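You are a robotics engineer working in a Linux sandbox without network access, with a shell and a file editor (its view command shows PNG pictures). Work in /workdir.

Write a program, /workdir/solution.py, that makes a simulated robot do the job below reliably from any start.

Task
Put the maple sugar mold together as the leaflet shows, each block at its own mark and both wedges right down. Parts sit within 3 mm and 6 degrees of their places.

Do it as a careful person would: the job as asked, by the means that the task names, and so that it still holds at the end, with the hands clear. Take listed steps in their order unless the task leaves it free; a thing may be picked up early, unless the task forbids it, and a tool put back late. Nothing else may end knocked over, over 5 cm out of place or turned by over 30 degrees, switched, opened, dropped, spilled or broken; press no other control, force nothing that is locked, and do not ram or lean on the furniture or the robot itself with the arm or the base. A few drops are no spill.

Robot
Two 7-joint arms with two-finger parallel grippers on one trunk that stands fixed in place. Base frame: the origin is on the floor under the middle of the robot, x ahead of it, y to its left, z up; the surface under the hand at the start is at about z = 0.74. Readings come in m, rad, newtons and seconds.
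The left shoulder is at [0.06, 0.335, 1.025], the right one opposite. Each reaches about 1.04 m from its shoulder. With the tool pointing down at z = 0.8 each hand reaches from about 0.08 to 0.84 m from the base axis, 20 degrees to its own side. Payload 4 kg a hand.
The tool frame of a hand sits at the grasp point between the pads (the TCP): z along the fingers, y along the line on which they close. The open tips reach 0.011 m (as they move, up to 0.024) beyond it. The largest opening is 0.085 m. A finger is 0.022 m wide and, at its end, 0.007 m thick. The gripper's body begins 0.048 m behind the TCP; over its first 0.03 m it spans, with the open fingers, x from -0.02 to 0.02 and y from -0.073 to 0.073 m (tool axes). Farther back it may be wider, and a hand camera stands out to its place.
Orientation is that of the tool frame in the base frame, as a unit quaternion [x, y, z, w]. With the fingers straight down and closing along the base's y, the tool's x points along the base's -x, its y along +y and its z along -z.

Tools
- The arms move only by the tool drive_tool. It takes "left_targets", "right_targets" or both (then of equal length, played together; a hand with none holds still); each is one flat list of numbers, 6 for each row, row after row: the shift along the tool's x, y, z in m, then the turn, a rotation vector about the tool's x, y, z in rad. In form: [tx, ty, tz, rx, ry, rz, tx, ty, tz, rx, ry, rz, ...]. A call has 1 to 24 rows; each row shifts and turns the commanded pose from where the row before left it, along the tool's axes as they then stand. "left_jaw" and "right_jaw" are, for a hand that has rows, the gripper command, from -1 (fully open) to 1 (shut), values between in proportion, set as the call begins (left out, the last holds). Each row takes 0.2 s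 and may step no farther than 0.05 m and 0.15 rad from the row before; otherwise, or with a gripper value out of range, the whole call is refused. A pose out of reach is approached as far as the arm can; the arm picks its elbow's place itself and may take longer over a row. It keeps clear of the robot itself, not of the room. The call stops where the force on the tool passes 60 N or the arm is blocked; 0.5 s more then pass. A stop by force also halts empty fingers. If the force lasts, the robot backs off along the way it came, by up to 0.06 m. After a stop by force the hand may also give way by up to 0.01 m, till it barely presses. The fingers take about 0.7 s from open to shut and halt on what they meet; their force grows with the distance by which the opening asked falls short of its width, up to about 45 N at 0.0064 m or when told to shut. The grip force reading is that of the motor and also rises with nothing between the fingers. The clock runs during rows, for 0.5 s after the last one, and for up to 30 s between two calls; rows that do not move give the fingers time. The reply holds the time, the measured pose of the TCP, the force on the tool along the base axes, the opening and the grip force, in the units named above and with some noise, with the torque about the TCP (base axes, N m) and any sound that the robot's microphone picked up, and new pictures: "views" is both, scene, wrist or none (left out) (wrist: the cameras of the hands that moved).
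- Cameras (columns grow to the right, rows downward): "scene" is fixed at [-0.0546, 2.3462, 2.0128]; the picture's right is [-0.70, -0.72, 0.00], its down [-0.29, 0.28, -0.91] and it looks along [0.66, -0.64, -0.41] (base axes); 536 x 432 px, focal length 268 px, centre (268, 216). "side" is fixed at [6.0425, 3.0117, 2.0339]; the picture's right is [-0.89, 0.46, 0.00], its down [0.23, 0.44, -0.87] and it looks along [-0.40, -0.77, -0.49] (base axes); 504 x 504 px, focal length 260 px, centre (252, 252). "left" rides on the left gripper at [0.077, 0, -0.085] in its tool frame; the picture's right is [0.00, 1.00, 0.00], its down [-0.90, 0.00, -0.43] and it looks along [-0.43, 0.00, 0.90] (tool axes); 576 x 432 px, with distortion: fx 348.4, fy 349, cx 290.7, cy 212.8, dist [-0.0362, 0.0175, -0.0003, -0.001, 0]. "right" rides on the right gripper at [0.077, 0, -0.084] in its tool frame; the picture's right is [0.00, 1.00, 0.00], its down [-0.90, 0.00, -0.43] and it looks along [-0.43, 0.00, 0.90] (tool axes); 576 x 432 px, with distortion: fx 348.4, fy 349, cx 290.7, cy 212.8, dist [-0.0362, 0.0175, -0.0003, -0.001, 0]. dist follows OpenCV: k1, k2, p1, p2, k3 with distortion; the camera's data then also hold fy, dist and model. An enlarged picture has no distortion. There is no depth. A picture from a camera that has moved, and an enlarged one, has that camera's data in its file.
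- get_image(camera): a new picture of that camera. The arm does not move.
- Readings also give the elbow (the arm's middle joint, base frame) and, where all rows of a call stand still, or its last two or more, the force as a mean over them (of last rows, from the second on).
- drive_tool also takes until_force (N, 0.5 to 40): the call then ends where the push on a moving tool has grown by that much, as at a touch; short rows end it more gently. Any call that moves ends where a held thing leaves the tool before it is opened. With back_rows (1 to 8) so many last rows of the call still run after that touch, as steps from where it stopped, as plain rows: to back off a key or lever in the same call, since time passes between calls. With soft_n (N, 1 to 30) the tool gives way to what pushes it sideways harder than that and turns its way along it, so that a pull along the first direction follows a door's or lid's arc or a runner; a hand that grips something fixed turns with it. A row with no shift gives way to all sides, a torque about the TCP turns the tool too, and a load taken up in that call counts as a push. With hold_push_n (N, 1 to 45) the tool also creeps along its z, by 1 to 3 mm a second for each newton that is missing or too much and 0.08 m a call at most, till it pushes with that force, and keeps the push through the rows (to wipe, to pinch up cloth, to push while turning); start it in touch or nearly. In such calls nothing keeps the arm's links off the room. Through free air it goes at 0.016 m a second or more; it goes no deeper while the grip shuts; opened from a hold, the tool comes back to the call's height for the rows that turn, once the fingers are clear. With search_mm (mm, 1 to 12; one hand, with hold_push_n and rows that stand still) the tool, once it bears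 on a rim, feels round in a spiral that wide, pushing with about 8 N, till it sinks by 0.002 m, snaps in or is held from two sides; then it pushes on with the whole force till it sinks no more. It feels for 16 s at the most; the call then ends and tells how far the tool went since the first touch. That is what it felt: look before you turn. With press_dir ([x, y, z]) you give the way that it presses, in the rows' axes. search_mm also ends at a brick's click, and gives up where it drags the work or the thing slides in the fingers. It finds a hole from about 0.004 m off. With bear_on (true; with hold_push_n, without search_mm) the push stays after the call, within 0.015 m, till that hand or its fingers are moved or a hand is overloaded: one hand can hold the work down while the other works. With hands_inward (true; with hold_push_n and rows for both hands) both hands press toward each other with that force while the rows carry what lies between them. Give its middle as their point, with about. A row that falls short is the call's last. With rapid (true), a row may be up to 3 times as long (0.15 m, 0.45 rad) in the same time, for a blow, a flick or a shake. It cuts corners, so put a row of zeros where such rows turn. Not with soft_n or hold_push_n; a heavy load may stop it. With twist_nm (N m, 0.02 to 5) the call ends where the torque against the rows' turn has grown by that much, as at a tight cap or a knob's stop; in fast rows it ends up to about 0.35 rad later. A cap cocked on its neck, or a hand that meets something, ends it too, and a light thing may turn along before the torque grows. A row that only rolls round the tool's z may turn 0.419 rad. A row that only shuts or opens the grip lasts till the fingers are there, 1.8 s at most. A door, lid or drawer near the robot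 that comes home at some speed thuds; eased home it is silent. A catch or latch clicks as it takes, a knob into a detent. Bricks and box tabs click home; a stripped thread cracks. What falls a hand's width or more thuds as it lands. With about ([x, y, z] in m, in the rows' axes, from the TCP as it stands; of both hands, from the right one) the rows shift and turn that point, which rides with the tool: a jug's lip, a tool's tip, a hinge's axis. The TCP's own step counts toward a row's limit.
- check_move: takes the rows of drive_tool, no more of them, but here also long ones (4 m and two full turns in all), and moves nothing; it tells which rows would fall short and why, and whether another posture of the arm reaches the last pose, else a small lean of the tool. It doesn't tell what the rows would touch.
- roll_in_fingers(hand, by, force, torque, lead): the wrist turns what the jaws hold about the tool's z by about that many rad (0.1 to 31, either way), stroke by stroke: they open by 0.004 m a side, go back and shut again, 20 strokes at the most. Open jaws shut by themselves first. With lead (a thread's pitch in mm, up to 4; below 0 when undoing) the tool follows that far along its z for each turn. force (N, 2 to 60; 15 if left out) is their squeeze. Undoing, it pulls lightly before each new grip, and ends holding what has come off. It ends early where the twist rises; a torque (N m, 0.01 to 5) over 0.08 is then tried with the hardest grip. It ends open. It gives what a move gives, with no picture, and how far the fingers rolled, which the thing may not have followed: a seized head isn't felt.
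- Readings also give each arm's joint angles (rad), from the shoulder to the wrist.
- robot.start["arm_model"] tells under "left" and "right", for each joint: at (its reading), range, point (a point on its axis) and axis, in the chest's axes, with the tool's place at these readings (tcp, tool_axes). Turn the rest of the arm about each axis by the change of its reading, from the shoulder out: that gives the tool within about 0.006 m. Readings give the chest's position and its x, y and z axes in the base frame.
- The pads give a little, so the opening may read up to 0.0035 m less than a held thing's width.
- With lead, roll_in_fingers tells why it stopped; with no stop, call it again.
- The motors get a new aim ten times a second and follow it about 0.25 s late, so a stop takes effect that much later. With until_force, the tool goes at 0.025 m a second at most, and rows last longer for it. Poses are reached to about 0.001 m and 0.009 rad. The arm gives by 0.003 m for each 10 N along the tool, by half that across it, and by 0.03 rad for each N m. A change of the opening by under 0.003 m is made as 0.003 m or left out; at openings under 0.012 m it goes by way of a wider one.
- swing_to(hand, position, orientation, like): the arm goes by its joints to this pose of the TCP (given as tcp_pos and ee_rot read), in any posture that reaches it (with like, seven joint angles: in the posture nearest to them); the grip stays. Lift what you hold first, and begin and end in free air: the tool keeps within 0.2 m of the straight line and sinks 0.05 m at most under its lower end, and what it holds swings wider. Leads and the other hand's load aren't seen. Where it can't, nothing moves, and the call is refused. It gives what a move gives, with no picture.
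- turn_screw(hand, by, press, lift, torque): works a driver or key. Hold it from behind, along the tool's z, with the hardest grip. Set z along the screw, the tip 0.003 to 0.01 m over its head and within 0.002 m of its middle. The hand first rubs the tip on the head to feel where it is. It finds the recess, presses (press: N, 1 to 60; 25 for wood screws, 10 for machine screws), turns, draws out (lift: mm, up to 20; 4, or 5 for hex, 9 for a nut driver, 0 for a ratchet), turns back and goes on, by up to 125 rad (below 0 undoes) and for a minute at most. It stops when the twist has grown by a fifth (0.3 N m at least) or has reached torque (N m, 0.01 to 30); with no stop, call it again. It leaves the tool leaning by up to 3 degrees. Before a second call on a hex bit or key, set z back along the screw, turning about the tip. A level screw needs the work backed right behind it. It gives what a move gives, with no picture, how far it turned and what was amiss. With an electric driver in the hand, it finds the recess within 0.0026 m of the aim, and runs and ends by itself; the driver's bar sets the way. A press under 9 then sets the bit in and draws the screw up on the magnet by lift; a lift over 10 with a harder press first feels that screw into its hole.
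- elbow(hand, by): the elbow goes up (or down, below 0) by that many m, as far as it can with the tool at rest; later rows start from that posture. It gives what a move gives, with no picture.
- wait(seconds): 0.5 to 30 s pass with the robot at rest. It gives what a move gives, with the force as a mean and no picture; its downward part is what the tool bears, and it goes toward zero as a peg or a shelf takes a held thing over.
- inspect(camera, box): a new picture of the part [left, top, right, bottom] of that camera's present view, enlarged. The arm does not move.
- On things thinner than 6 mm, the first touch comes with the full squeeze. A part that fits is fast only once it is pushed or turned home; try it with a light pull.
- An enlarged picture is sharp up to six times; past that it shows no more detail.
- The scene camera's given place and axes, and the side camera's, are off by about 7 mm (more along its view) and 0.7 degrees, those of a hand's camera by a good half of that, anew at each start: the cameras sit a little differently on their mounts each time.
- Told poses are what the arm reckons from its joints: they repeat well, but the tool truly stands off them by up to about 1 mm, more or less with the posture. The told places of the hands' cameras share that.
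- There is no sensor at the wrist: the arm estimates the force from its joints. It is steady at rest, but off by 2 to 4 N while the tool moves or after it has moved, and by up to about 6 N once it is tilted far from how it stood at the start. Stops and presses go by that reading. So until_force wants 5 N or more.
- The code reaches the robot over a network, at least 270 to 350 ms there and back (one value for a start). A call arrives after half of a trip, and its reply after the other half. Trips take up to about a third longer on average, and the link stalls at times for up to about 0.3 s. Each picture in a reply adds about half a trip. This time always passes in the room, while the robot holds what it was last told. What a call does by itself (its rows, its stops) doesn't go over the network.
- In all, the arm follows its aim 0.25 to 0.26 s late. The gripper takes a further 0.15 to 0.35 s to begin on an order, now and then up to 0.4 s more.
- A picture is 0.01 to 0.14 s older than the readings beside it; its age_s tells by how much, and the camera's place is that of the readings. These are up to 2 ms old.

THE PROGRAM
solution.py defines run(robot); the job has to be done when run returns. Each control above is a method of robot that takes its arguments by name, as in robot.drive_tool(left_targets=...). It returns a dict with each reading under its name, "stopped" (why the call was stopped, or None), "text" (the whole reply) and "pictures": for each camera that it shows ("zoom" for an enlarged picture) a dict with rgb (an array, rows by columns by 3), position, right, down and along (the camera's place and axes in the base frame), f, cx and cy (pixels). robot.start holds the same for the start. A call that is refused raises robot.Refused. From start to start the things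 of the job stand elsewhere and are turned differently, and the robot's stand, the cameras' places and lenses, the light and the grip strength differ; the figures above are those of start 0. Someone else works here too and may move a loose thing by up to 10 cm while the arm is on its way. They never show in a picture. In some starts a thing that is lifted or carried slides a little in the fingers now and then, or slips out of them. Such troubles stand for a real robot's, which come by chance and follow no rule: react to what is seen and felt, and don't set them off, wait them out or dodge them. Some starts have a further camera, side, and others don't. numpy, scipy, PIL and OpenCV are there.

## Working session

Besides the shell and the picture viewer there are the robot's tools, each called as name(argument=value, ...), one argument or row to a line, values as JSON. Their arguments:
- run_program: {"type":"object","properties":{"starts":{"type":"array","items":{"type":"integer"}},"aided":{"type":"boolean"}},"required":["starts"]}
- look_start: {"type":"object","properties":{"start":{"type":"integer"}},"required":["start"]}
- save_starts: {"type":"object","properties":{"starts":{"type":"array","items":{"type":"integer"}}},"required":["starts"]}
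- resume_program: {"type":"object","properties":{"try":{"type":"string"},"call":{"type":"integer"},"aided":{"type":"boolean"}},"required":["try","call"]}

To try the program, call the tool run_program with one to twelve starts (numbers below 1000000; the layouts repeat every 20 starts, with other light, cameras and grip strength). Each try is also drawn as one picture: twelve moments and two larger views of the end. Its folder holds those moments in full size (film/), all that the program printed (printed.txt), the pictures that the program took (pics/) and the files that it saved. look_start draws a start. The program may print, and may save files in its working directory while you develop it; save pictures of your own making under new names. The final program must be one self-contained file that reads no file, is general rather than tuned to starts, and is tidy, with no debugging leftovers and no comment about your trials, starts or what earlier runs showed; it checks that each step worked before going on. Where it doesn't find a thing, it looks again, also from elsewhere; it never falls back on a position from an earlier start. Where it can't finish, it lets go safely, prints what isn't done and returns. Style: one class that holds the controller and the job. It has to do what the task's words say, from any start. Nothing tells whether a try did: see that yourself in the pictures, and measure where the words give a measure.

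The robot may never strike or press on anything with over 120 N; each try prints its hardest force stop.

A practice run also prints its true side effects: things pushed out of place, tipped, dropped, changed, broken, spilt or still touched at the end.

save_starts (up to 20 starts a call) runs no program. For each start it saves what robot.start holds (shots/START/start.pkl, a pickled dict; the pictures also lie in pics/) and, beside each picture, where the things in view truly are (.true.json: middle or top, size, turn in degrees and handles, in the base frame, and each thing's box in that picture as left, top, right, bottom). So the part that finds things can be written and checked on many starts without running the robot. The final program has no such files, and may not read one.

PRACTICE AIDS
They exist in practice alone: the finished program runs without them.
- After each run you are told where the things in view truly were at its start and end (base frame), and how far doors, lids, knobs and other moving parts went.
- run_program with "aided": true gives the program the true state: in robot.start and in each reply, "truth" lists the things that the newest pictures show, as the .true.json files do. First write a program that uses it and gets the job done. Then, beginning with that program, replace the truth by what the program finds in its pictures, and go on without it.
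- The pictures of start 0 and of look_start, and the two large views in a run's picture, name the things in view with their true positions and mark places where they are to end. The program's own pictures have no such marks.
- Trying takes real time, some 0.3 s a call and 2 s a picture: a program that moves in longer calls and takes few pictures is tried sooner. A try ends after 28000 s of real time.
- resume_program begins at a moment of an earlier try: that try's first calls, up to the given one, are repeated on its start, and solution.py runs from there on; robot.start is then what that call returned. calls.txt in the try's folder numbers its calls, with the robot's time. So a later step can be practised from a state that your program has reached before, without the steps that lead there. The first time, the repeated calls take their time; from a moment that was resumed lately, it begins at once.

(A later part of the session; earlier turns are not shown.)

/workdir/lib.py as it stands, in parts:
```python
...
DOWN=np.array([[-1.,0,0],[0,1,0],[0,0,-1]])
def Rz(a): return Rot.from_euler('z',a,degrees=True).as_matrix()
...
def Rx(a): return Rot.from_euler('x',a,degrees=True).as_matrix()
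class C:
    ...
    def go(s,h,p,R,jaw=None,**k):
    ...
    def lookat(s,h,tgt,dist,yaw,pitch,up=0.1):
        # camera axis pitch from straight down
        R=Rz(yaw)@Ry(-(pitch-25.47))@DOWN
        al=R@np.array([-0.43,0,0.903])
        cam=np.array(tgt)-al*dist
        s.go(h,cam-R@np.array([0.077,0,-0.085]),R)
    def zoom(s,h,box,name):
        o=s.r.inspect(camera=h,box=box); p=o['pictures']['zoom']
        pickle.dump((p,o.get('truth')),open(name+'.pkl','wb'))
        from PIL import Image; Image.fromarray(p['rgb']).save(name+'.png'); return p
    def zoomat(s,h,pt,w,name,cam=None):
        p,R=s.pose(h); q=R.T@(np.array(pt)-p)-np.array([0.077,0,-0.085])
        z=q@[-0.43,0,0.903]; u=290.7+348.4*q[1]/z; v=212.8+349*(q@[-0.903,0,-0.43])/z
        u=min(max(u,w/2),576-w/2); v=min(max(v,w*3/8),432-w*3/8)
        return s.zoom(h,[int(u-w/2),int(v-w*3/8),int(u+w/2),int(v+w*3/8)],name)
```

View /workdir/pics/a.jpg

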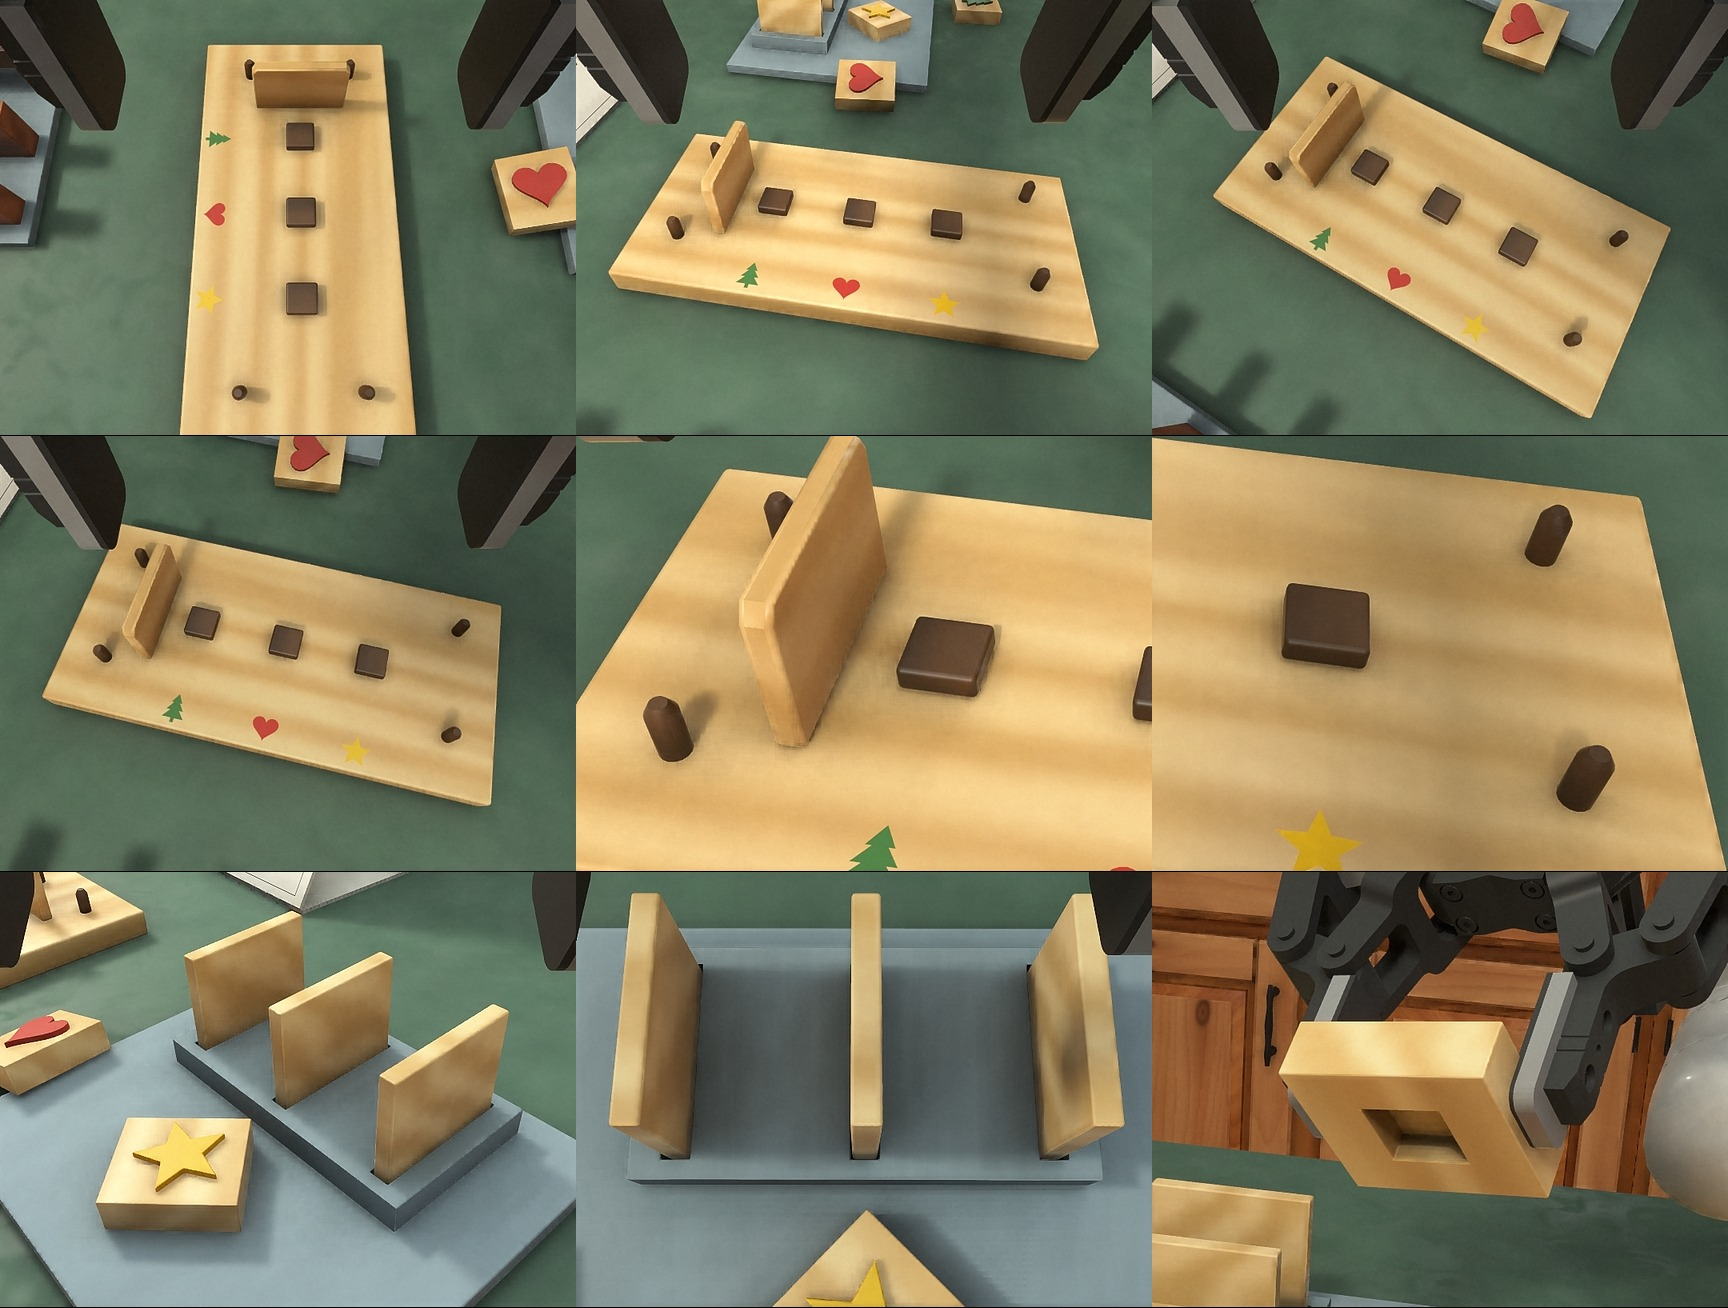

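View /workdir/pics/b.jpg

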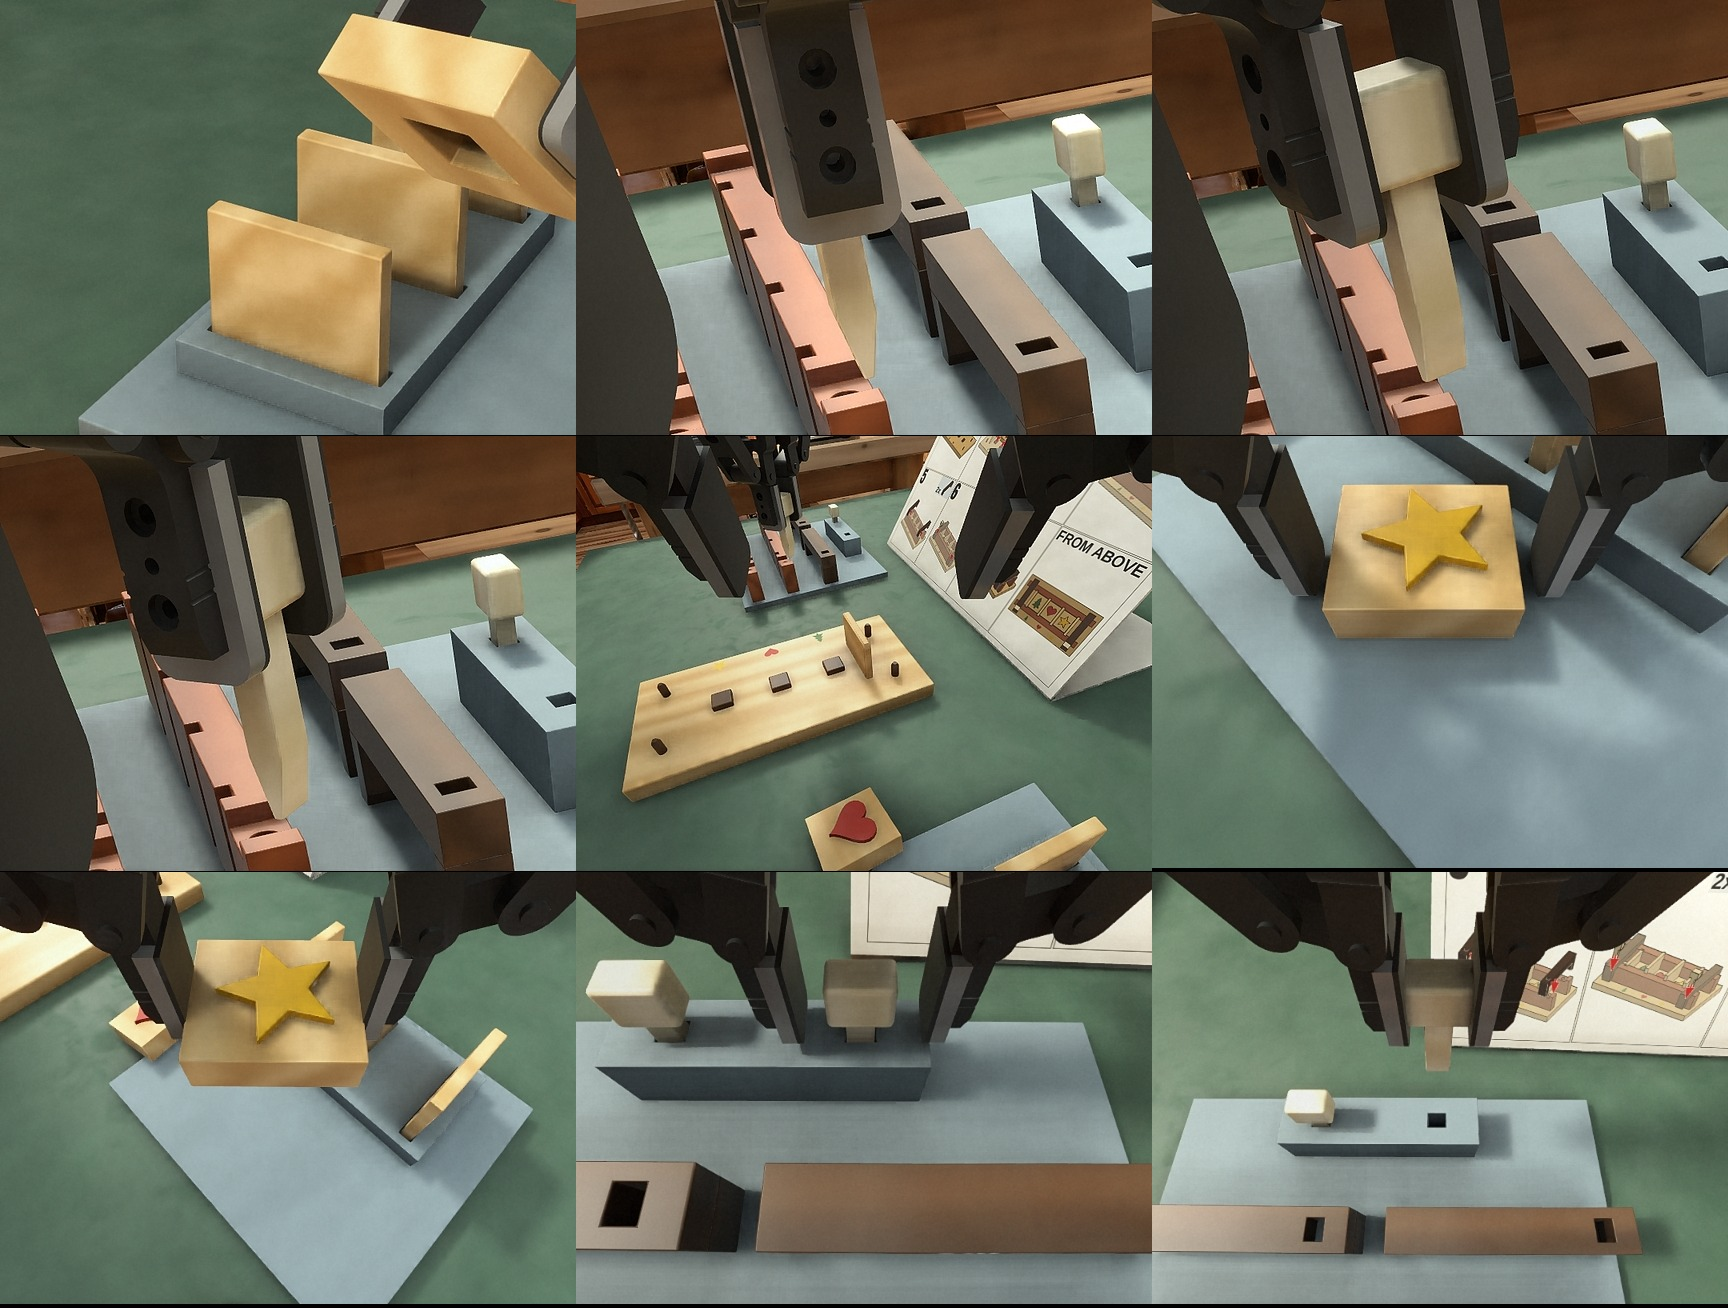

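```bash
mkdir -p /workdir/src /workdir/dev; cd /workdir; cat > src/a_geom.py <<'E'
"""Puts the maple sugar mold together with two arms and their hand cameras."""
import itertools
from types import SimpleNamespace as Record

import cv2
import numpy as np
from scipy.optimize import least_squares
from scipy.spatial import ConvexHull
from scipy.spatial.transform import Rotation

MM = 1e-3
DEG = np.pi / 180
UP = np.array([0.0, 0.0, 1.0])


# ---------------------------------------------------------------- poses (4 x 4 matrices)

def pose_of(position=(0, 0, 0), rotation=np.eye(3)):
    pose = np.eye(4)
    pose[:3, :3], pose[:3, 3] = rotation, position
    return pose


def shift(x=0.0, y=0.0, z=0.0):
    return pose_of((x, y, z))


def turn(axis, angle):
    """Rotation about the x, y or z axis."""
    return pose_of(rotation=cv2.Rodrigues(angle * np.eye(3)['xyz'.index(axis)])[0])


def inverse(pose):
    return pose_of(-pose[:3, :3].T @ pose[:3, 3], pose[:3, :3].T)


def apply(pose, points):
    return np.asarray(points) @ pose[:3, :3].T + pose[:3, 3]


def nudged(pose, twist):
    """The pose shifted and turned about its own origin by a twist given in the outer frame."""
    twist = np.asarray(twist, float)
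    return pose_of(pose[:3, 3] + twist[:3], cv2.Rodrigues(twist[3:])[0] @ pose[:3, :3])


def twist_between(start, end):
    """The twist with which nudged() takes start to end."""
    rotation = Rotation.from_matrix(end[:3, :3] @ start[:3, :3].T)
    return np.r_[end[:3, 3] - start[:3, 3], rotation.as_rotvec()]


def apart(one, other):
    """Distance and angle between two poses."""
    twist = twist_between(one, other)
    return np.linalg.norm(twist[:3]), np.linalg.norm(twist[3:])


def unit(vectors):
    return vectors / np.maximum(np.linalg.norm(vectors, axis=-1, keepdims=True), 1e-12)


# ---------------------------------------------------------------- shapes (unions of convex solids)

def box(xs, ys, zs):
    return np.array(list(itertools.product(xs, ys, zs)), float)


def span(middle, width):
    return middle - width / 2, middle + width / 2


def ring(x, y, z, radius, count=16):
    angles = np.arange(count) * 2 * np.pi / count
    return np.c_[x + radius * np.cos(angles), y + radius * np.sin(angles), np.full(count, z)]


def faces_of(solids):
    """Face planes (normal, offset) of convex solids, repeated to one length."""
    faces = [np.unique(ConvexHull(solid).equations.round(9), axis=0) for solid in solids]
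    count = max(map(len, faces))
    return np.array([np.resize(planes, (count, 4)) for planes in faces])


def clearance(faces, points):
    """Roughly how far each point lies outside the solids; negative inside."""
    heights = points @ faces[..., :3].reshape(-1, 3).T + faces[..., 3].ravel()
    return heights.reshape(len(points), *faces.shape[:2]).max(2).min(1)


def hidden(faces, eye, points):
    """Whether the solids cut the line of sight from the eye to each point."""
    height = faces[..., :3] @ eye + faces[..., 3]
    slope = ((points - eye) @ faces[..., :3].reshape(-1, 3).T).reshape(len(points), *height.shape)
    cut = -height / np.where(np.abs(slope) < 1e-12, 1e-12, slope)
    enter = np.where(slope < 0, cut, 0).max(2)
    leave = np.where(slope >= 0, cut, 1).min(2)
    return (enter < np.minimum(leave, 1)).any(1)


def edges_of(solid):
    hull = ConvexHull(solid)
    for face, neighbours in enumerate(hull.neighbors):
        for other in neighbours[neighbours > face]:
            if hull.equations[face, :3] @ hull.equations[other, :3] < 0.99:
                yield solid[np.intersect1d(hull.simplices[face], hull.simplices[other])]


def sample_line(start, end, step):
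    count = max(1, round(np.linalg.norm(end - start) / step))
    points = start + (np.arange(count)[:, None] + 0.5) / count * (end - start)
    return points, np.tile(unit(end - start), (count, 1))


def make_shape(solids, outlines=(), plain=(), step=2.0, rounding=0.2):
    """A shape from millimetre data, with sample points along its creases and drawn outlines.

    The plain solids count as body but add no creases; rounding pulls ridges in as sanding does.
    """
    bodies = [solid * MM for solid in (*solids, *plain)]
    faces = faces_of(bodies)
    lines = [sample_line(*ends, step * MM) for body in bodies[:len(solids)] for ends in edges_of(body)]
    points, directions = map(np.vstack, zip(*lines))
    across = unit(np.cross(directions, np.eye(3)[np.abs(directions).argmin(1)]))
    angles = (np.arange(16) + 0.5)[:, None, None] * np.pi / 8
    spokes = np.cos(angles) * across + np.sin(angles) * np.cross(directions, across)
    free = np.array([clearance(faces, points + 0.2 * MM * spoke) > 0 for spoke in spokes])
    outward = unit((spokes * free[..., None]).sum(0))
    ridge = free.sum(0) > 8
    crease = (free.sum(0) > 0) & (free.sum(0) != 8)
    probes = points + 0.1 * MM * outward
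    points = points - rounding * MM * outward * ridge[:, None]
    samples = [(points[crease], directions[crease], probes[crease])]
    for outline in outlines:
        for ends in zip(outline * MM, np.roll(outline, -1, 0) * MM):
            line, direction = sample_line(*ends, step * MM)
            samples.append((line, direction, line + 0.3 * MM * UP))
    points, directions, probes = map(np.vstack, zip(*samples))
    corners = np.vstack(bodies)
    return Record(solids=bodies, faces=faces, points=points, directions=directions, probes=probes,
                  corners=corners[ConvexHull(corners).vertices], low=corners.min(0), high=corners.max(0))
E
cat > src/c_vision.py <<'E'


# ---------------------------------------------------------------- pictures

def project(view, points):
    local = apply(inverse(view.camera), points)
    return local[..., :2] / np.maximum(local[..., 2:], 0.01) * view.focal + view.centre


def in_frame(view, pixels, margin=3):
    size = np.array(view.image.shape[1::-1])
    return ((pixels > margin) & (pixels < size - 1 - margin)).all(-1)


def unobstructed(view, points, bodies):
    """Which points none of the bodies (pairs of shape and pose) hides from the camera."""
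    seen = np.ones(len(points), bool)
    eye = view.camera[:3, 3]
    sight = unit(points - eye)
    for shape, pose in bodies:
        middle = apply(pose, (shape.low + shape.high) / 2) - eye
        radius = np.linalg.norm(shape.high - shape.low) / 2
        near = seen & (middle @ middle - (sight @ middle) ** 2 < radius ** 2)
        if near.any():
            into = inverse(pose)
            seen[near] = ~hidden(shape.faces, apply(into, eye), apply(into, points[near]))
    return seen


def edge_profiles(view, shape, pose, others, reach, most):
    """Edge strength across each visible crease, reach pixels either way, and how a twist moves the crease."""
    points = apply(pose, shape.points)
    chosen = np.flatnonzero(in_frame(view, project(view, points)))
    chosen = chosen[::max(1, len(chosen) // (2 * most))]
    chosen = chosen[unobstructed(view, apply(pose, shape.probes[chosen]), [(shape, pose), *view.hand_bodies, *others])]
    points = points[chosen]
    pixels = project(view, points)
    along = project(view, points + MM * shape.directions[chosen] @ pose[:3, :3].T) - pixels
    normal = unit(along) @ [[0, 1], [-1, 0]]
    offsets = np.arange(-reach - 1, reach + 2)
    if not len(chosen):
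        return chosen, np.zeros((0, 2 * reach + 1)), np.zeros((0, 6))
    colours = 0
    for aside in (-1.2, 0, 1.2):
        grid = ((pixels + aside * unit(along))[:, None] + offsets[:, None] * normal[:, None]).astype(np.float32)
        colours = colours + cv2.remap(view.image, grid, None, cv2.INTER_LINEAR, borderMode=cv2.BORDER_REPLICATE) / 3
    strength = np.linalg.norm(colours[:, 2:] - colours[:, :-2], axis=2)
    strength /= np.sqrt(colours.mean((1, 2)) / 255 + 0.1)[:, None] * 25
    moved = np.stack([project(view, points + 1e-4 * axis) - pixels for axis in np.eye(3)], 2) / 1e-4
    slope = np.einsum('ni,nij->nj', normal, moved)
    return chosen, strength, np.c_[slope, np.cross(points - pose[:3, 3], slope)]


def nearest_edges(strength, expected):
    """Sub-pixel offset and weight of the edge that lies nearest to the expected offset in each profile."""
    before, here, after = strength[:, :-2], strength[:, 1:-1], strength[:, 2:]
    peak = (here > before) & (here >= after) & (here > 0.25)
    offsets = np.arange(here.shape[1]) - here.shape[1] // 2
    offsets = offsets + 0.5 * (before - after) / np.minimum(before - 2 * here + after, -1e-6)
    appeal = np.where(peak, np.sqrt(np.minimum(here, 3)) / (1 + ((offsets - expected[:, None]) / 1.5) ** 2), 0)
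    best = np.arange(len(here)), appeal.argmax(1)
    return np.where(peak[best], offsets[best], 99), np.minimum(here[best], 1) * peak[best]


def coarse_twist(strength, slopes, spread, rng):
    """The twist, within about the spread, that lays the most creases on edges (cross-entropy search)."""
    reach = strength.shape[1] // 2
    strength = np.minimum(strength, 1).astype(np.float32)
    strength -= strength.mean(1, keepdims=True)
    rows = np.arange(len(strength)) * strength.shape[1]
    mean, scatter = np.zeros(6), np.diag(spread ** 2)
    for blur, count in ((reach / 8, 1500), (reach / 12, 600), (reach / 20, 400), (0.3, 300), (0.3, 300)):
        table = cv2.GaussianBlur(strength, (0, 1), max(blur, 0.3)).ravel()
        twists = np.vstack([mean, rng.multivariate_normal(mean, scatter, count, method='eigh')])
        columns = np.clip(np.rint(twists @ slopes.T).astype(int) + reach, 0, 2 * reach)
        score = table[rows + columns].mean(1) - 0.002 * ((twists / spread) ** 2).sum(1)
        best = twists[np.argsort(-score)[:15]]
        mean = best[:3].mean(0)
        scatter = np.cov(best.T) + np.diag((0.03 * spread) ** 2)
    return best[0]


def fit_pose(views, shape, guess, spread, others=(), search=True):
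    """Lays the shape's creases on the pictures' edges, from a guess that is good to about the spread.

    The result tells the pose, the share of the visible creases that found an edge, and the information matrix.
    """
    spread, pose, rng = np.asarray(spread, float), guess, np.random.default_rng(0)

    def measure(reach, most):
        _, strengths, slopes = zip(*(edge_profiles(view, shape, pose, others, reach, most) for view in views))
        return np.vstack(strengths), np.vstack(slopes)

    if search:
        for scale in (1.0, 0.35):
            slopes = measure(1, 60)[1]
            if len(slopes) < 6:
                break
            reach = int(np.clip(2.5 * scale * np.linalg.norm(slopes * spread, axis=1).max(), 4, 60))
            pose = nudged(pose, coarse_twist(*measure(reach, 400 // len(views)), scale * spread, rng))
    support, count, information = 0.0, 0, np.diag(spread ** -2)
    for _ in range(2):
        strength, slopes = measure(5, 1500)
        count = len(slopes)
        if count < 6:
            break
        twist, drift = np.zeros(6), twist_between(guess, pose)
        for width in (2.0, 1.4, 1.0, 0.8, 0.8):
            offsets, weights = nearest_edges(strength, slopes @ twist)
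            misfit = offsets - slopes @ twist
            trust = weights / (1 + (misfit / width) ** 2) ** 2 * min(1, 100 / count)
            information = (slopes.T * trust) @ slopes + np.diag(spread ** -2)
            twist = np.linalg.solve(information, slopes.T @ (trust * offsets) - drift / spread ** 2)
        pose = nudged(pose, twist)
        support = np.mean(weights * np.exp(-(misfit / 1.5) ** 2))
    return Record(pose=pose, support=support, count=count, information=information)
E
cat > src/b_parts.py <<'E'


# ---------------------------------------------------------------- the kit (millimetres, origins at the foot)

def base_shape():
    solids = [box(span(0, 286), span(0, 138), (0, 18)), box(span(-84, 8), span(0, 65), (18, 63))]
    solids += [box(span(x, 18), span(0, 18), (18, 23)) for x in (-56, 0, 56)]
    return make_shape(solids, step=3)


def side_shape():
    solids = [box(span(0, 198), (-9, 3), (0, 45))]
    solids += [box(xs, (3, 9), (0, 45)) for xs in ((-99, -89), (-79, -33), (-23, 23), (33, 79), (89, 99))]
    for end in (-1, 1):
        solids += [box(span(111 * end, 24), (-9, 9), (0, 39)), box(span(129 * end, 12), (-9, 9), (0, 45))]
    return make_shape(solids, [ring(x, 0, 39, 5) for x in (-111, 111)])


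def yoke_shape():
    solids = [box(span(0, 22), span(0, 126), (28, 44))]
    solids += [box(span(0, 22), ys, (0, 28)) for ys in ((-63, -53), (53, 63))]
    return make_shape(solids, [box((-6, 6), (-53, -45), (44,))[[0, 1, 3, 2]]])


SHAPES = {
    'base': base_shape(), 'side': side_shape(), 'yoke': yoke_shape(),
    'block': make_shape([box(span(0, 48), span(0, 54), (0, 16))]),
    'divider': make_shape([box(span(0, 8), span(0, 65), (0, 60))]),
    'wedge': make_shape([box(span(0, 22), span(0, 14), (40, 58)), box(span(0, 10), span(0, 8), (0, 40))], step=1),
    'frame board': make_shape([box(span(0, 285), span(0, 225), (0, 11)), box(span(0, 100), span(85, 26), (11, 41))], step=4),
    'print board': make_shape([box(span(0, 225), span(0, 200), (0, 11)), box(span(0, 150), span(45, 85), (11, 25))], step=4),
}
E
cat > dev/common.py <<'E'
import sys,json,glob,pickle,os
src=''.join(open(f).read() for f in sorted(glob.glob('/workdir/src/[a-c]*.py')))
exec(src)
from PIL import Image
np.set_printoptions(precision=2,suppress=True,linewidth=170)
def view_from(p):
    cam=pose_of(p['position'],Rotation.from_matrix(np.array([p['right'],p['down'],p['along']]).T).as_matrix())
    rgb=p['rgb']; c=np.array([p['cx'],p['cy']])-0.5
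    if 'dist' in p:
        K=np.array([[p['f'],0,c[0]],[0,p['fy'],c[1]],[0,0,1]]); K2=K.copy(); K2[1,1]=p['f']
        rgb=cv2.undistort(rgb,K,np.array(p['dist']),None,K2)
    return Record(rgb=rgb,image=cv2.GaussianBlur(rgb.astype(np.float32),(0,0),0.7),camera=cam,told=cam,focal=p['f'],centre=c,hand_bodies=[])
def load_pkl(f): return view_from(pickle.load(open(f,'rb'))[0])
def load_png(f):
    p=json.load(open(f[:-4]+'.json')); p['rgb']=np.array(Image.open(f).convert('RGB')); return view_from(p)
def overlay(view,bodies,k=2):
    im=cv2.resize(view.rgb,None,fx=k,fy=k,interpolation=cv2.INTER_CUBIC)
    for sh,po in bodies:
        P=apply(po,sh.points); ok=unobstructed(view,apply(po,sh.probes),list(bodies)+list(view.hand_bodies))
        for u in project(view,P[ok]):
            if np.abs(u).max()<5000: cv2.circle(im,tuple(np.rint(((u+.5)*k-.5)*16).astype(int).tolist()),12,(0,255,255),-1,cv2.LINE_AA,4)
    return im
def save(ims,cols,out,rot=True):
    h=max(i.shape[0] for i in ims); w=max(i.shape[1] for i in ims)
    W=np.zeros((h*((len(ims)+cols-1)//cols),w*cols,3),np.uint8)
    for i,im in enumerate(ims):
        if rot: im=im[::-1,::-1]
        W[(i//cols)*h:(i//cols)*h+im.shape[0],(i%cols)*w:(i%cols)*w+im.shape[1]]=im
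    Image.fromarray(W).save(out,quality=90)
def P(x,y,z,yaw): return shift(x,y,z)@turn('z',yaw*DEG)
def rectify(view,plane,xs,ys,res=0.2):
    X,Y=np.meshgrid(np.arange(xs[0],xs[1],res),np.arange(ys[1],ys[0],-res))
    u=project(view,apply(plane,np.stack([X,Y,0*X],-1)*MM)).astype(np.float32)
    return cv2.remap(view.rgb,u,None,cv2.INTER_CUBIC)
E
cat > dev/m1.py <<'E'
exec(open('/workdir/dev/common.py').read())
import time
B=P(0.504,-0.006,0.74,180)
V=[load_pkl(f'runs/004_start0/{n}.pkl') for n in ('b0','b1','b2','b3','b1a','b1b')]
ims=[]
for v in V:
    t=time.time()
    r=fit_pose([v],SHAPES['base'],B,[.004]*3+[.01]*3)
    print(twist_between(B,r.pose)*([1e3]*3+[1/DEG]*3),r.support,r.count,np.sqrt(np.diag(np.linalg.inv(r.information)))*([1e3]*3+[1/DEG]*3),time.time()-t)
    ims.append(overlay(v,[(SHAPES['base'],r.pose)],1.5))
save([ims[i] for i in (0,2,4,5)],2,'pics/a.jpg')
E
python3 dev/m1.py
```

```text
[-0.13  0.75  3.84 -0.11  0.24  0.11] 0.6381730585268757 460 [0.4  0.12 0.46 0.37 0.19 0.09] 0.04368090629577637
[-2.95  3.63  3.35 -0.26  0.3   0.07] 0.6365598637700068 628 [0.22 0.29 0.29 0.17 0.18 0.15] 0.05185866355895996
[-2.07  1.05  5.02 -0.4   0.41 -0.07] 0.6229422850109473 629 [0.21 0.2  0.39 0.3  0.23 0.12] 0.03932809829711914
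[-2.23  1.27  4.2  -0.14  0.29  0.14] 0.7159914931033134 635 [0.22 0.14 0.32 0.26 0.23 0.09] 0.03902721405029297
[ 3.44 -5.82 -3.27  0.59  0.76 -0.16] 0.535935256341007 253 [0.31 0.55 0.6  0.15 0.11 0.12] 0.01839280128479004
[-4.89 -3.3  -0.99  1.14  0.73 -0.6 ] 0.7681579789287236 131 [0.15 0.37 0.4  0.1  0.11 0.08] 0.011487245559692383
```

View /workdir/pics/a.jpg

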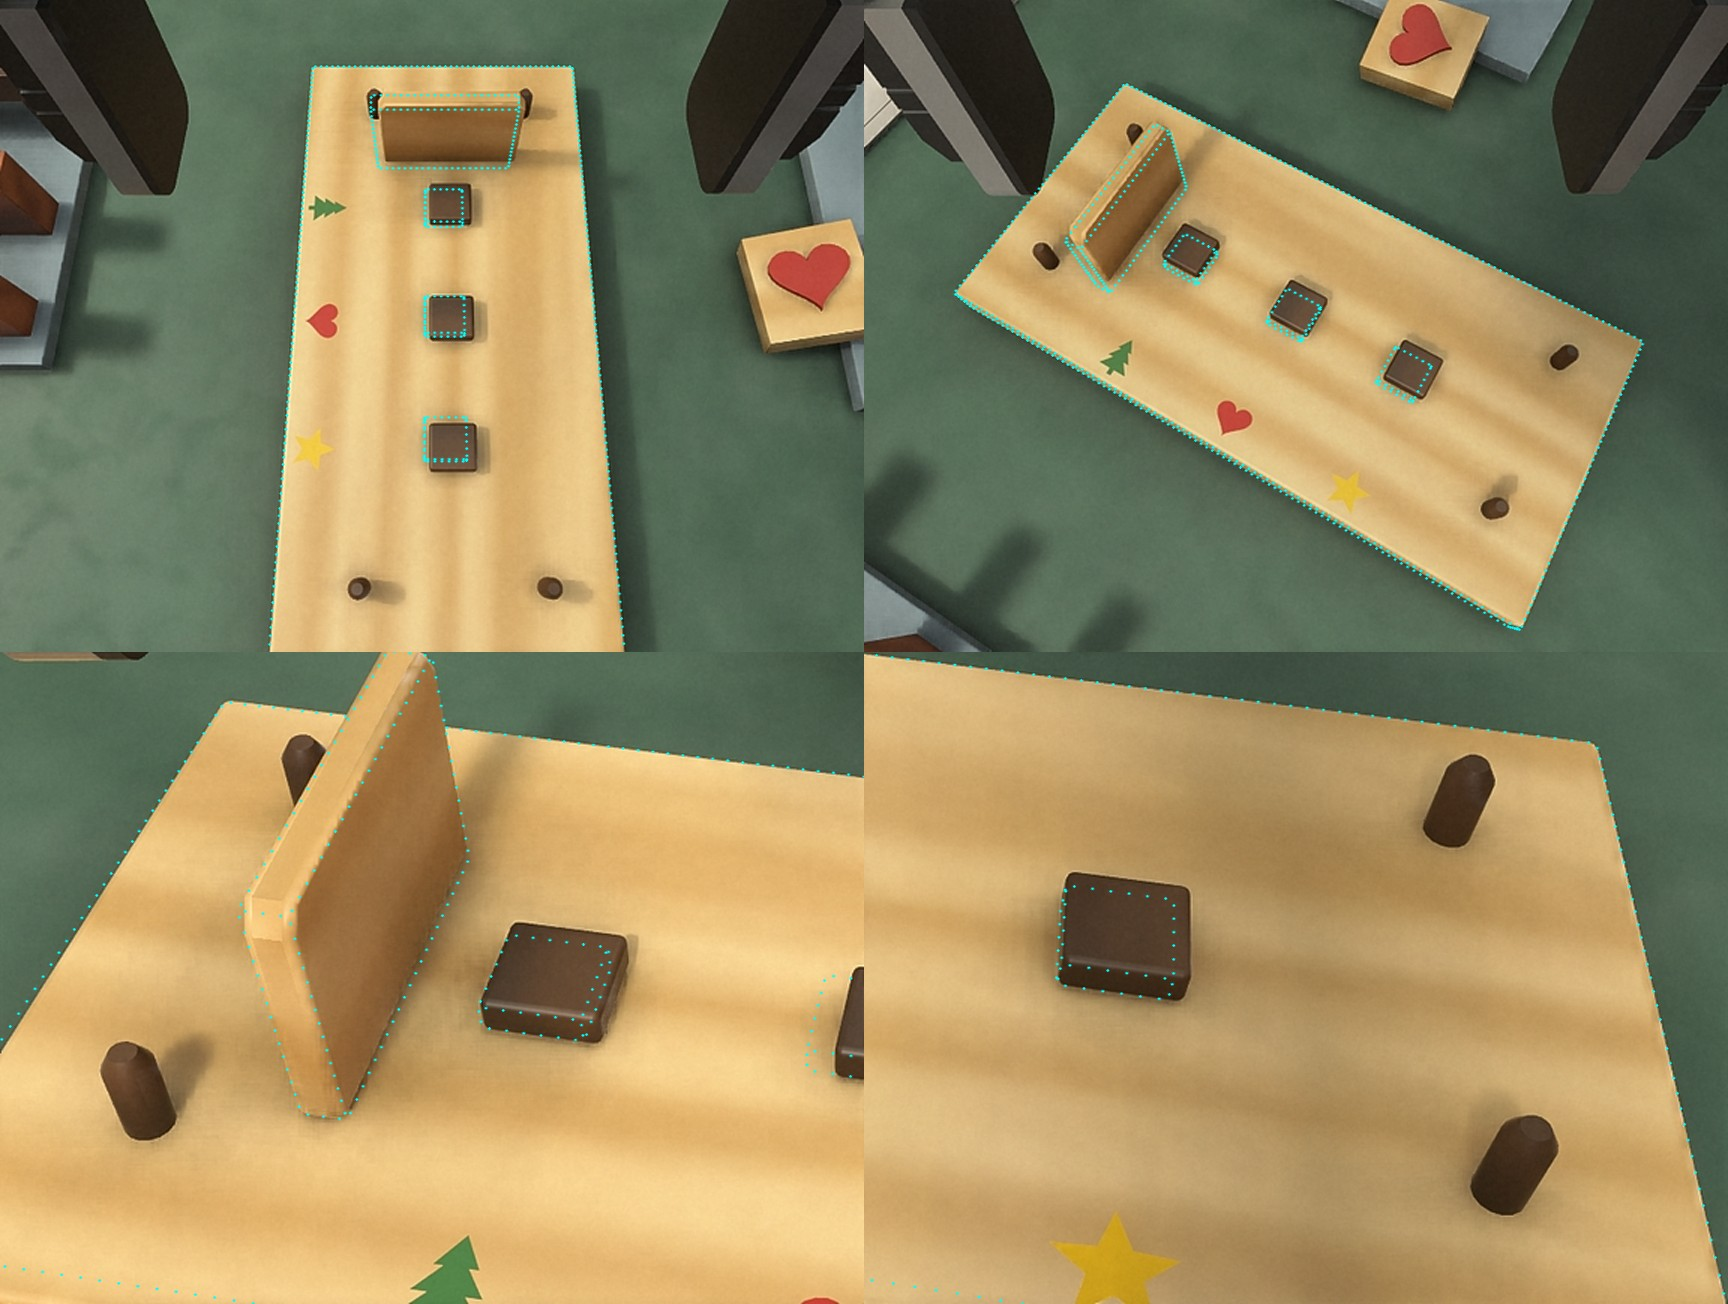

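```bash
cd /workdir; cat >> dev/common.py <<'E'
def gridded(view,plane,xs,ys,res=0.2,g=10):
    im=rectify(view,plane,xs,ys,res); ov=im.copy()
    for x in np.arange(np.ceil(xs[0]/g)*g,xs[1],g):
        u=int(round((x-xs[0])/res)); cv2.line(ov,(u,0),(u,im.shape[0]),(0,255,255),1); cv2.putText(im,'%d'%x,(u+2,12),0,0.4,(255,255,255),1); cv2.putText(ov,'%d'%x,(u+2,12),0,0.4,(255,255,255),1)
    for y in np.arange(np.ceil(ys[0]/g)*g,ys[1],g):
        v=int(round((ys[1]-y)/res)); cv2.line(ov,(0,v),(im.shape[1],v),(0,255,255),1); cv2.putText(im,'%d'%y,(2,v-2),0,0.4,(255,255,255),1); cv2.putText(ov,'%d'%y,(2,v-2),0,0.4,(255,255,255),1)
    return cv2.addWeighted(im,.65,ov,.35,0)
E
cat > dev/m1.py <<'E'
exec(open('/workdir/dev/common.py').read())
B=P(0.504,-0.006,0.74,180)
plate=make_shape([box(span(0, 286), span(0, 138), (0, 18))])
v=load_pkl('runs/004_start0/b3.pkl')
r=fit_pose([v],plate,B,[.004]*3+[.01]*3); print(r.support)
a=gridded(v,r.pose@shift(z=.018),(-150,150),(-75,75),0.2)
v=load_pkl('runs/003_start0/f0.pkl')
S=P(0.508,0.32,0.751,-90)
r=fit_pose([v],SHAPES['side'],S,[.004]*3+[.01]*3); print(r.support,twist_between(S,r.pose)*1e3)
b=gridded(v,r.pose@shift(z=.045),(-150,150),(-15,130),0.2)
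save([a,b],1,'pics/a.jpg',False)
E
python3 dev/m1.py
```

```text
0.9692106539197368
0.7751485041718453 [-5.93 -0.85  4.77  1.67 -5.47  0.28]
```

View /workdir/pics/a.jpg

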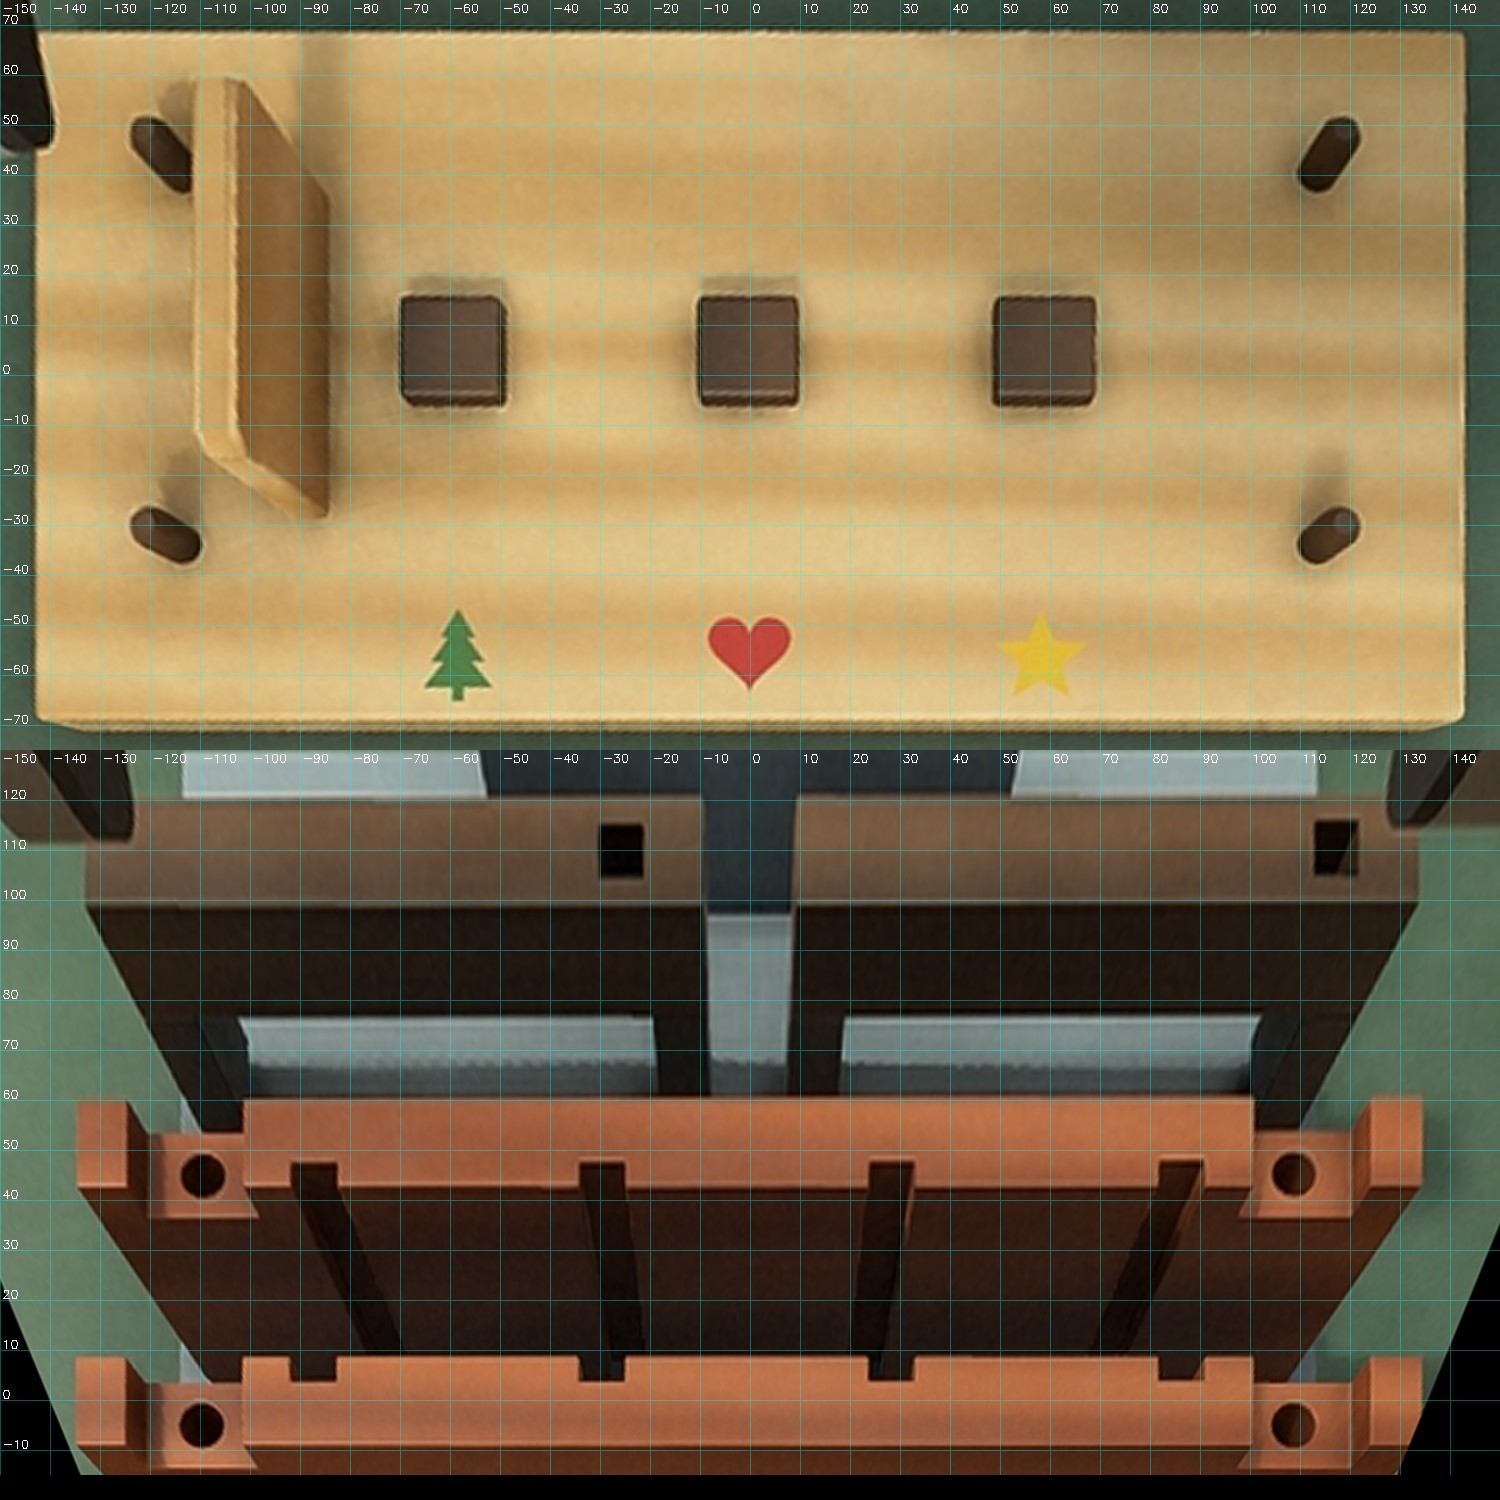

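```bash
cd /workdir; cat >> lib.py <<'E'
def jaw(c,h,w):
    c.o=c.r.drive_tool(**{h+'_targets':[0.]*6,h+'_jaw':float(np.clip(1-2*w/0.085,-1,1))})
    print('jaw',h,w,c.o[h+'_finger_gap'],c.o[h+'_grasp_force'],c.o['t'],c.o[h+'_tcp_pos'])
E
cat > tail.py <<'E'
def run(robot):
    c=C(robot)
    o=robot.check_move(left_targets=[0,0,0,0,0,1.5, 0,0.3,0,0,0,0, -0.4,0,0,0,0,0]); print(o)
    o=robot.check_move(left_targets=[0,0,0.1,0,0,-1.5, 0,0,0,0,0,-2.5]); print(o)
    c.go('left',[0.45,0.4,1.0],DOWN)
    for k,(yaw,pit) in enumerate(((0,15),(-70,40),(-110,25))):
        c.lookat('right',[0.5,0.0,0.76],0.30,yaw,pit)
        for j,x in enumerate((0.59,0.5,0.41)): c.zoomat('right',[x,0,0.76],230,'B%d%d'%(k,j))
    for n,p in (('tree',[0.413,-0.384,0.759]),('star',[0.525,-0.304,0.77]),('heart',[0.522,-0.175,0.765])):
        c.lookat('right',p,0.2,0,5); c.zoomat('right',p,200,n)
    c.go('right',[0.45,-0.3,0.95],DOWN)
    for w in (0.085,0.06,0.04,0.02,0.0):
        jaw(c,'right',w); c.zoom('right',[0,0,576,432],'G%d'%(w*1000))
    jaw(c,'right',0.085)
    for k,(yaw,pit) in enumerate(((0,10),(40,40))):
        c.lookat('left',[0.55,0.32,0.78],0.30,yaw,pit)
        for j,y in enumerate((0.23,0.32,0.41)): c.zoomat('left',[0.56,y,0.78],230,'S%d%d'%(k,j))
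    c.lookat('left',[0.65,0.28,0.79],0.2,0,5); c.zoomat('left',[0.64,0.27,0.79],330,'Y0')
    # yoke in the air
    R=Rz(90)@DOWN
    c.go('left',[0.62,0.247,0.87],R); jaw(c,'left',0.04); c.go('left',[0.62,0.247,0.797],R); jaw(c,'left',0)
    c.go('left',[0.62,0.247,0.95],R); c.zoom('left',[0,0,576,432],'Yh')
    c.go('left',[0.62,0.16,1.02],DOWN)
    c.go('right',[0.62,-0.2,0.98],Rz(-90)@DOWN); c.go('right',[0.62,-0.2,0.98],Rz(-180)@DOWN); c.go('right',[0.62,-0.2,0.98],Rz(-270)@DOWN)
    c.lookat('right',[0.62,0.16,1.0],0.40,90,85)
    c.zoomat('right',[0.62,0.16,1.0],140,'Y1'); c.zoomat('right',[0.62,0.16,1.1],400,'H1')
    c.go('left',[0.62,0.16,1.02],Rx(-50)@DOWN);c.zoomat('right',[0.62,0.16,1.0],140,'Y2')
    c.go('left',[0.62,0.16,1.02],R); c.zoomat('right',[0.62,0.16,1.1],400,'H2')
    c.go('left',[0.62,0.247,0.95],R); c.go('left',[0.62,0.247,0.798],R); jaw(c,'left',0.04); c.go('left',[0.62,0.247,0.9],R)
    c.go('left',[0.683,0.284,0.87],DOWN); c.go('left',[0.683,0.284,0.82],DOWN); jaw(c,'left',0); c.go('left',[0.683,0.284,0.95],DOWN)
    c.zoom('left',[144,216,432,432],'Wh')
    c.go('left',[0.62,0.12,1.02],DOWN);c.zoomat('right',[0.62,0.12,0.985],96,'W1')
    c.go('left',[0.62,0.12,1.02],R);c.zoomat('right',[0.62,0.12,0.985],96,'W2')
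    c.go('left',[0.683,0.284,0.95],DOWN);c.go('left',[0.683,0.284,0.821],DOWN); jaw(c,'left',0.085);c.go('left',[0.683,0.284,0.95],DOWN)
    c.go('left',[0.62,0.12,1.02],R);c.zoomat('right',[0.62,0.12,1.07],300,'H3')
    # fine steps
    c.go('left',[0.5,0.2,0.9],DOWN)
    for d in [(.0005,0,0)]*3+[(-.0005,0,0)]*3+[(0,.0003,0)]*3+[(0,0,.005)]*3+[(0,0,0)]*2:
        c.o=robot.drive_tool(left_targets=list(d)+[0,0,0]); print(d,c.o['left_tcp_pos'],c.o['left_ee_rot'],c.o['left_wrist_force'],c.o['t'])
    # push the base sideways
    c.go('left',[0.5,0.09,0.85],DOWN); jaw(c,'left',0); c.go('left',[0.5,0.09,0.772],DOWN)
    c.o=robot.drive_tool(left_targets=[0,-0.01,0,0,0,0]*3,until_force=15); print(c.o['text'])
    c.go('left',[0.5,0.09,0.9],DOWN); robot.get_image(camera='left')
E
cat lib.py tail.py > solution.py
```

```text
(no output)
```

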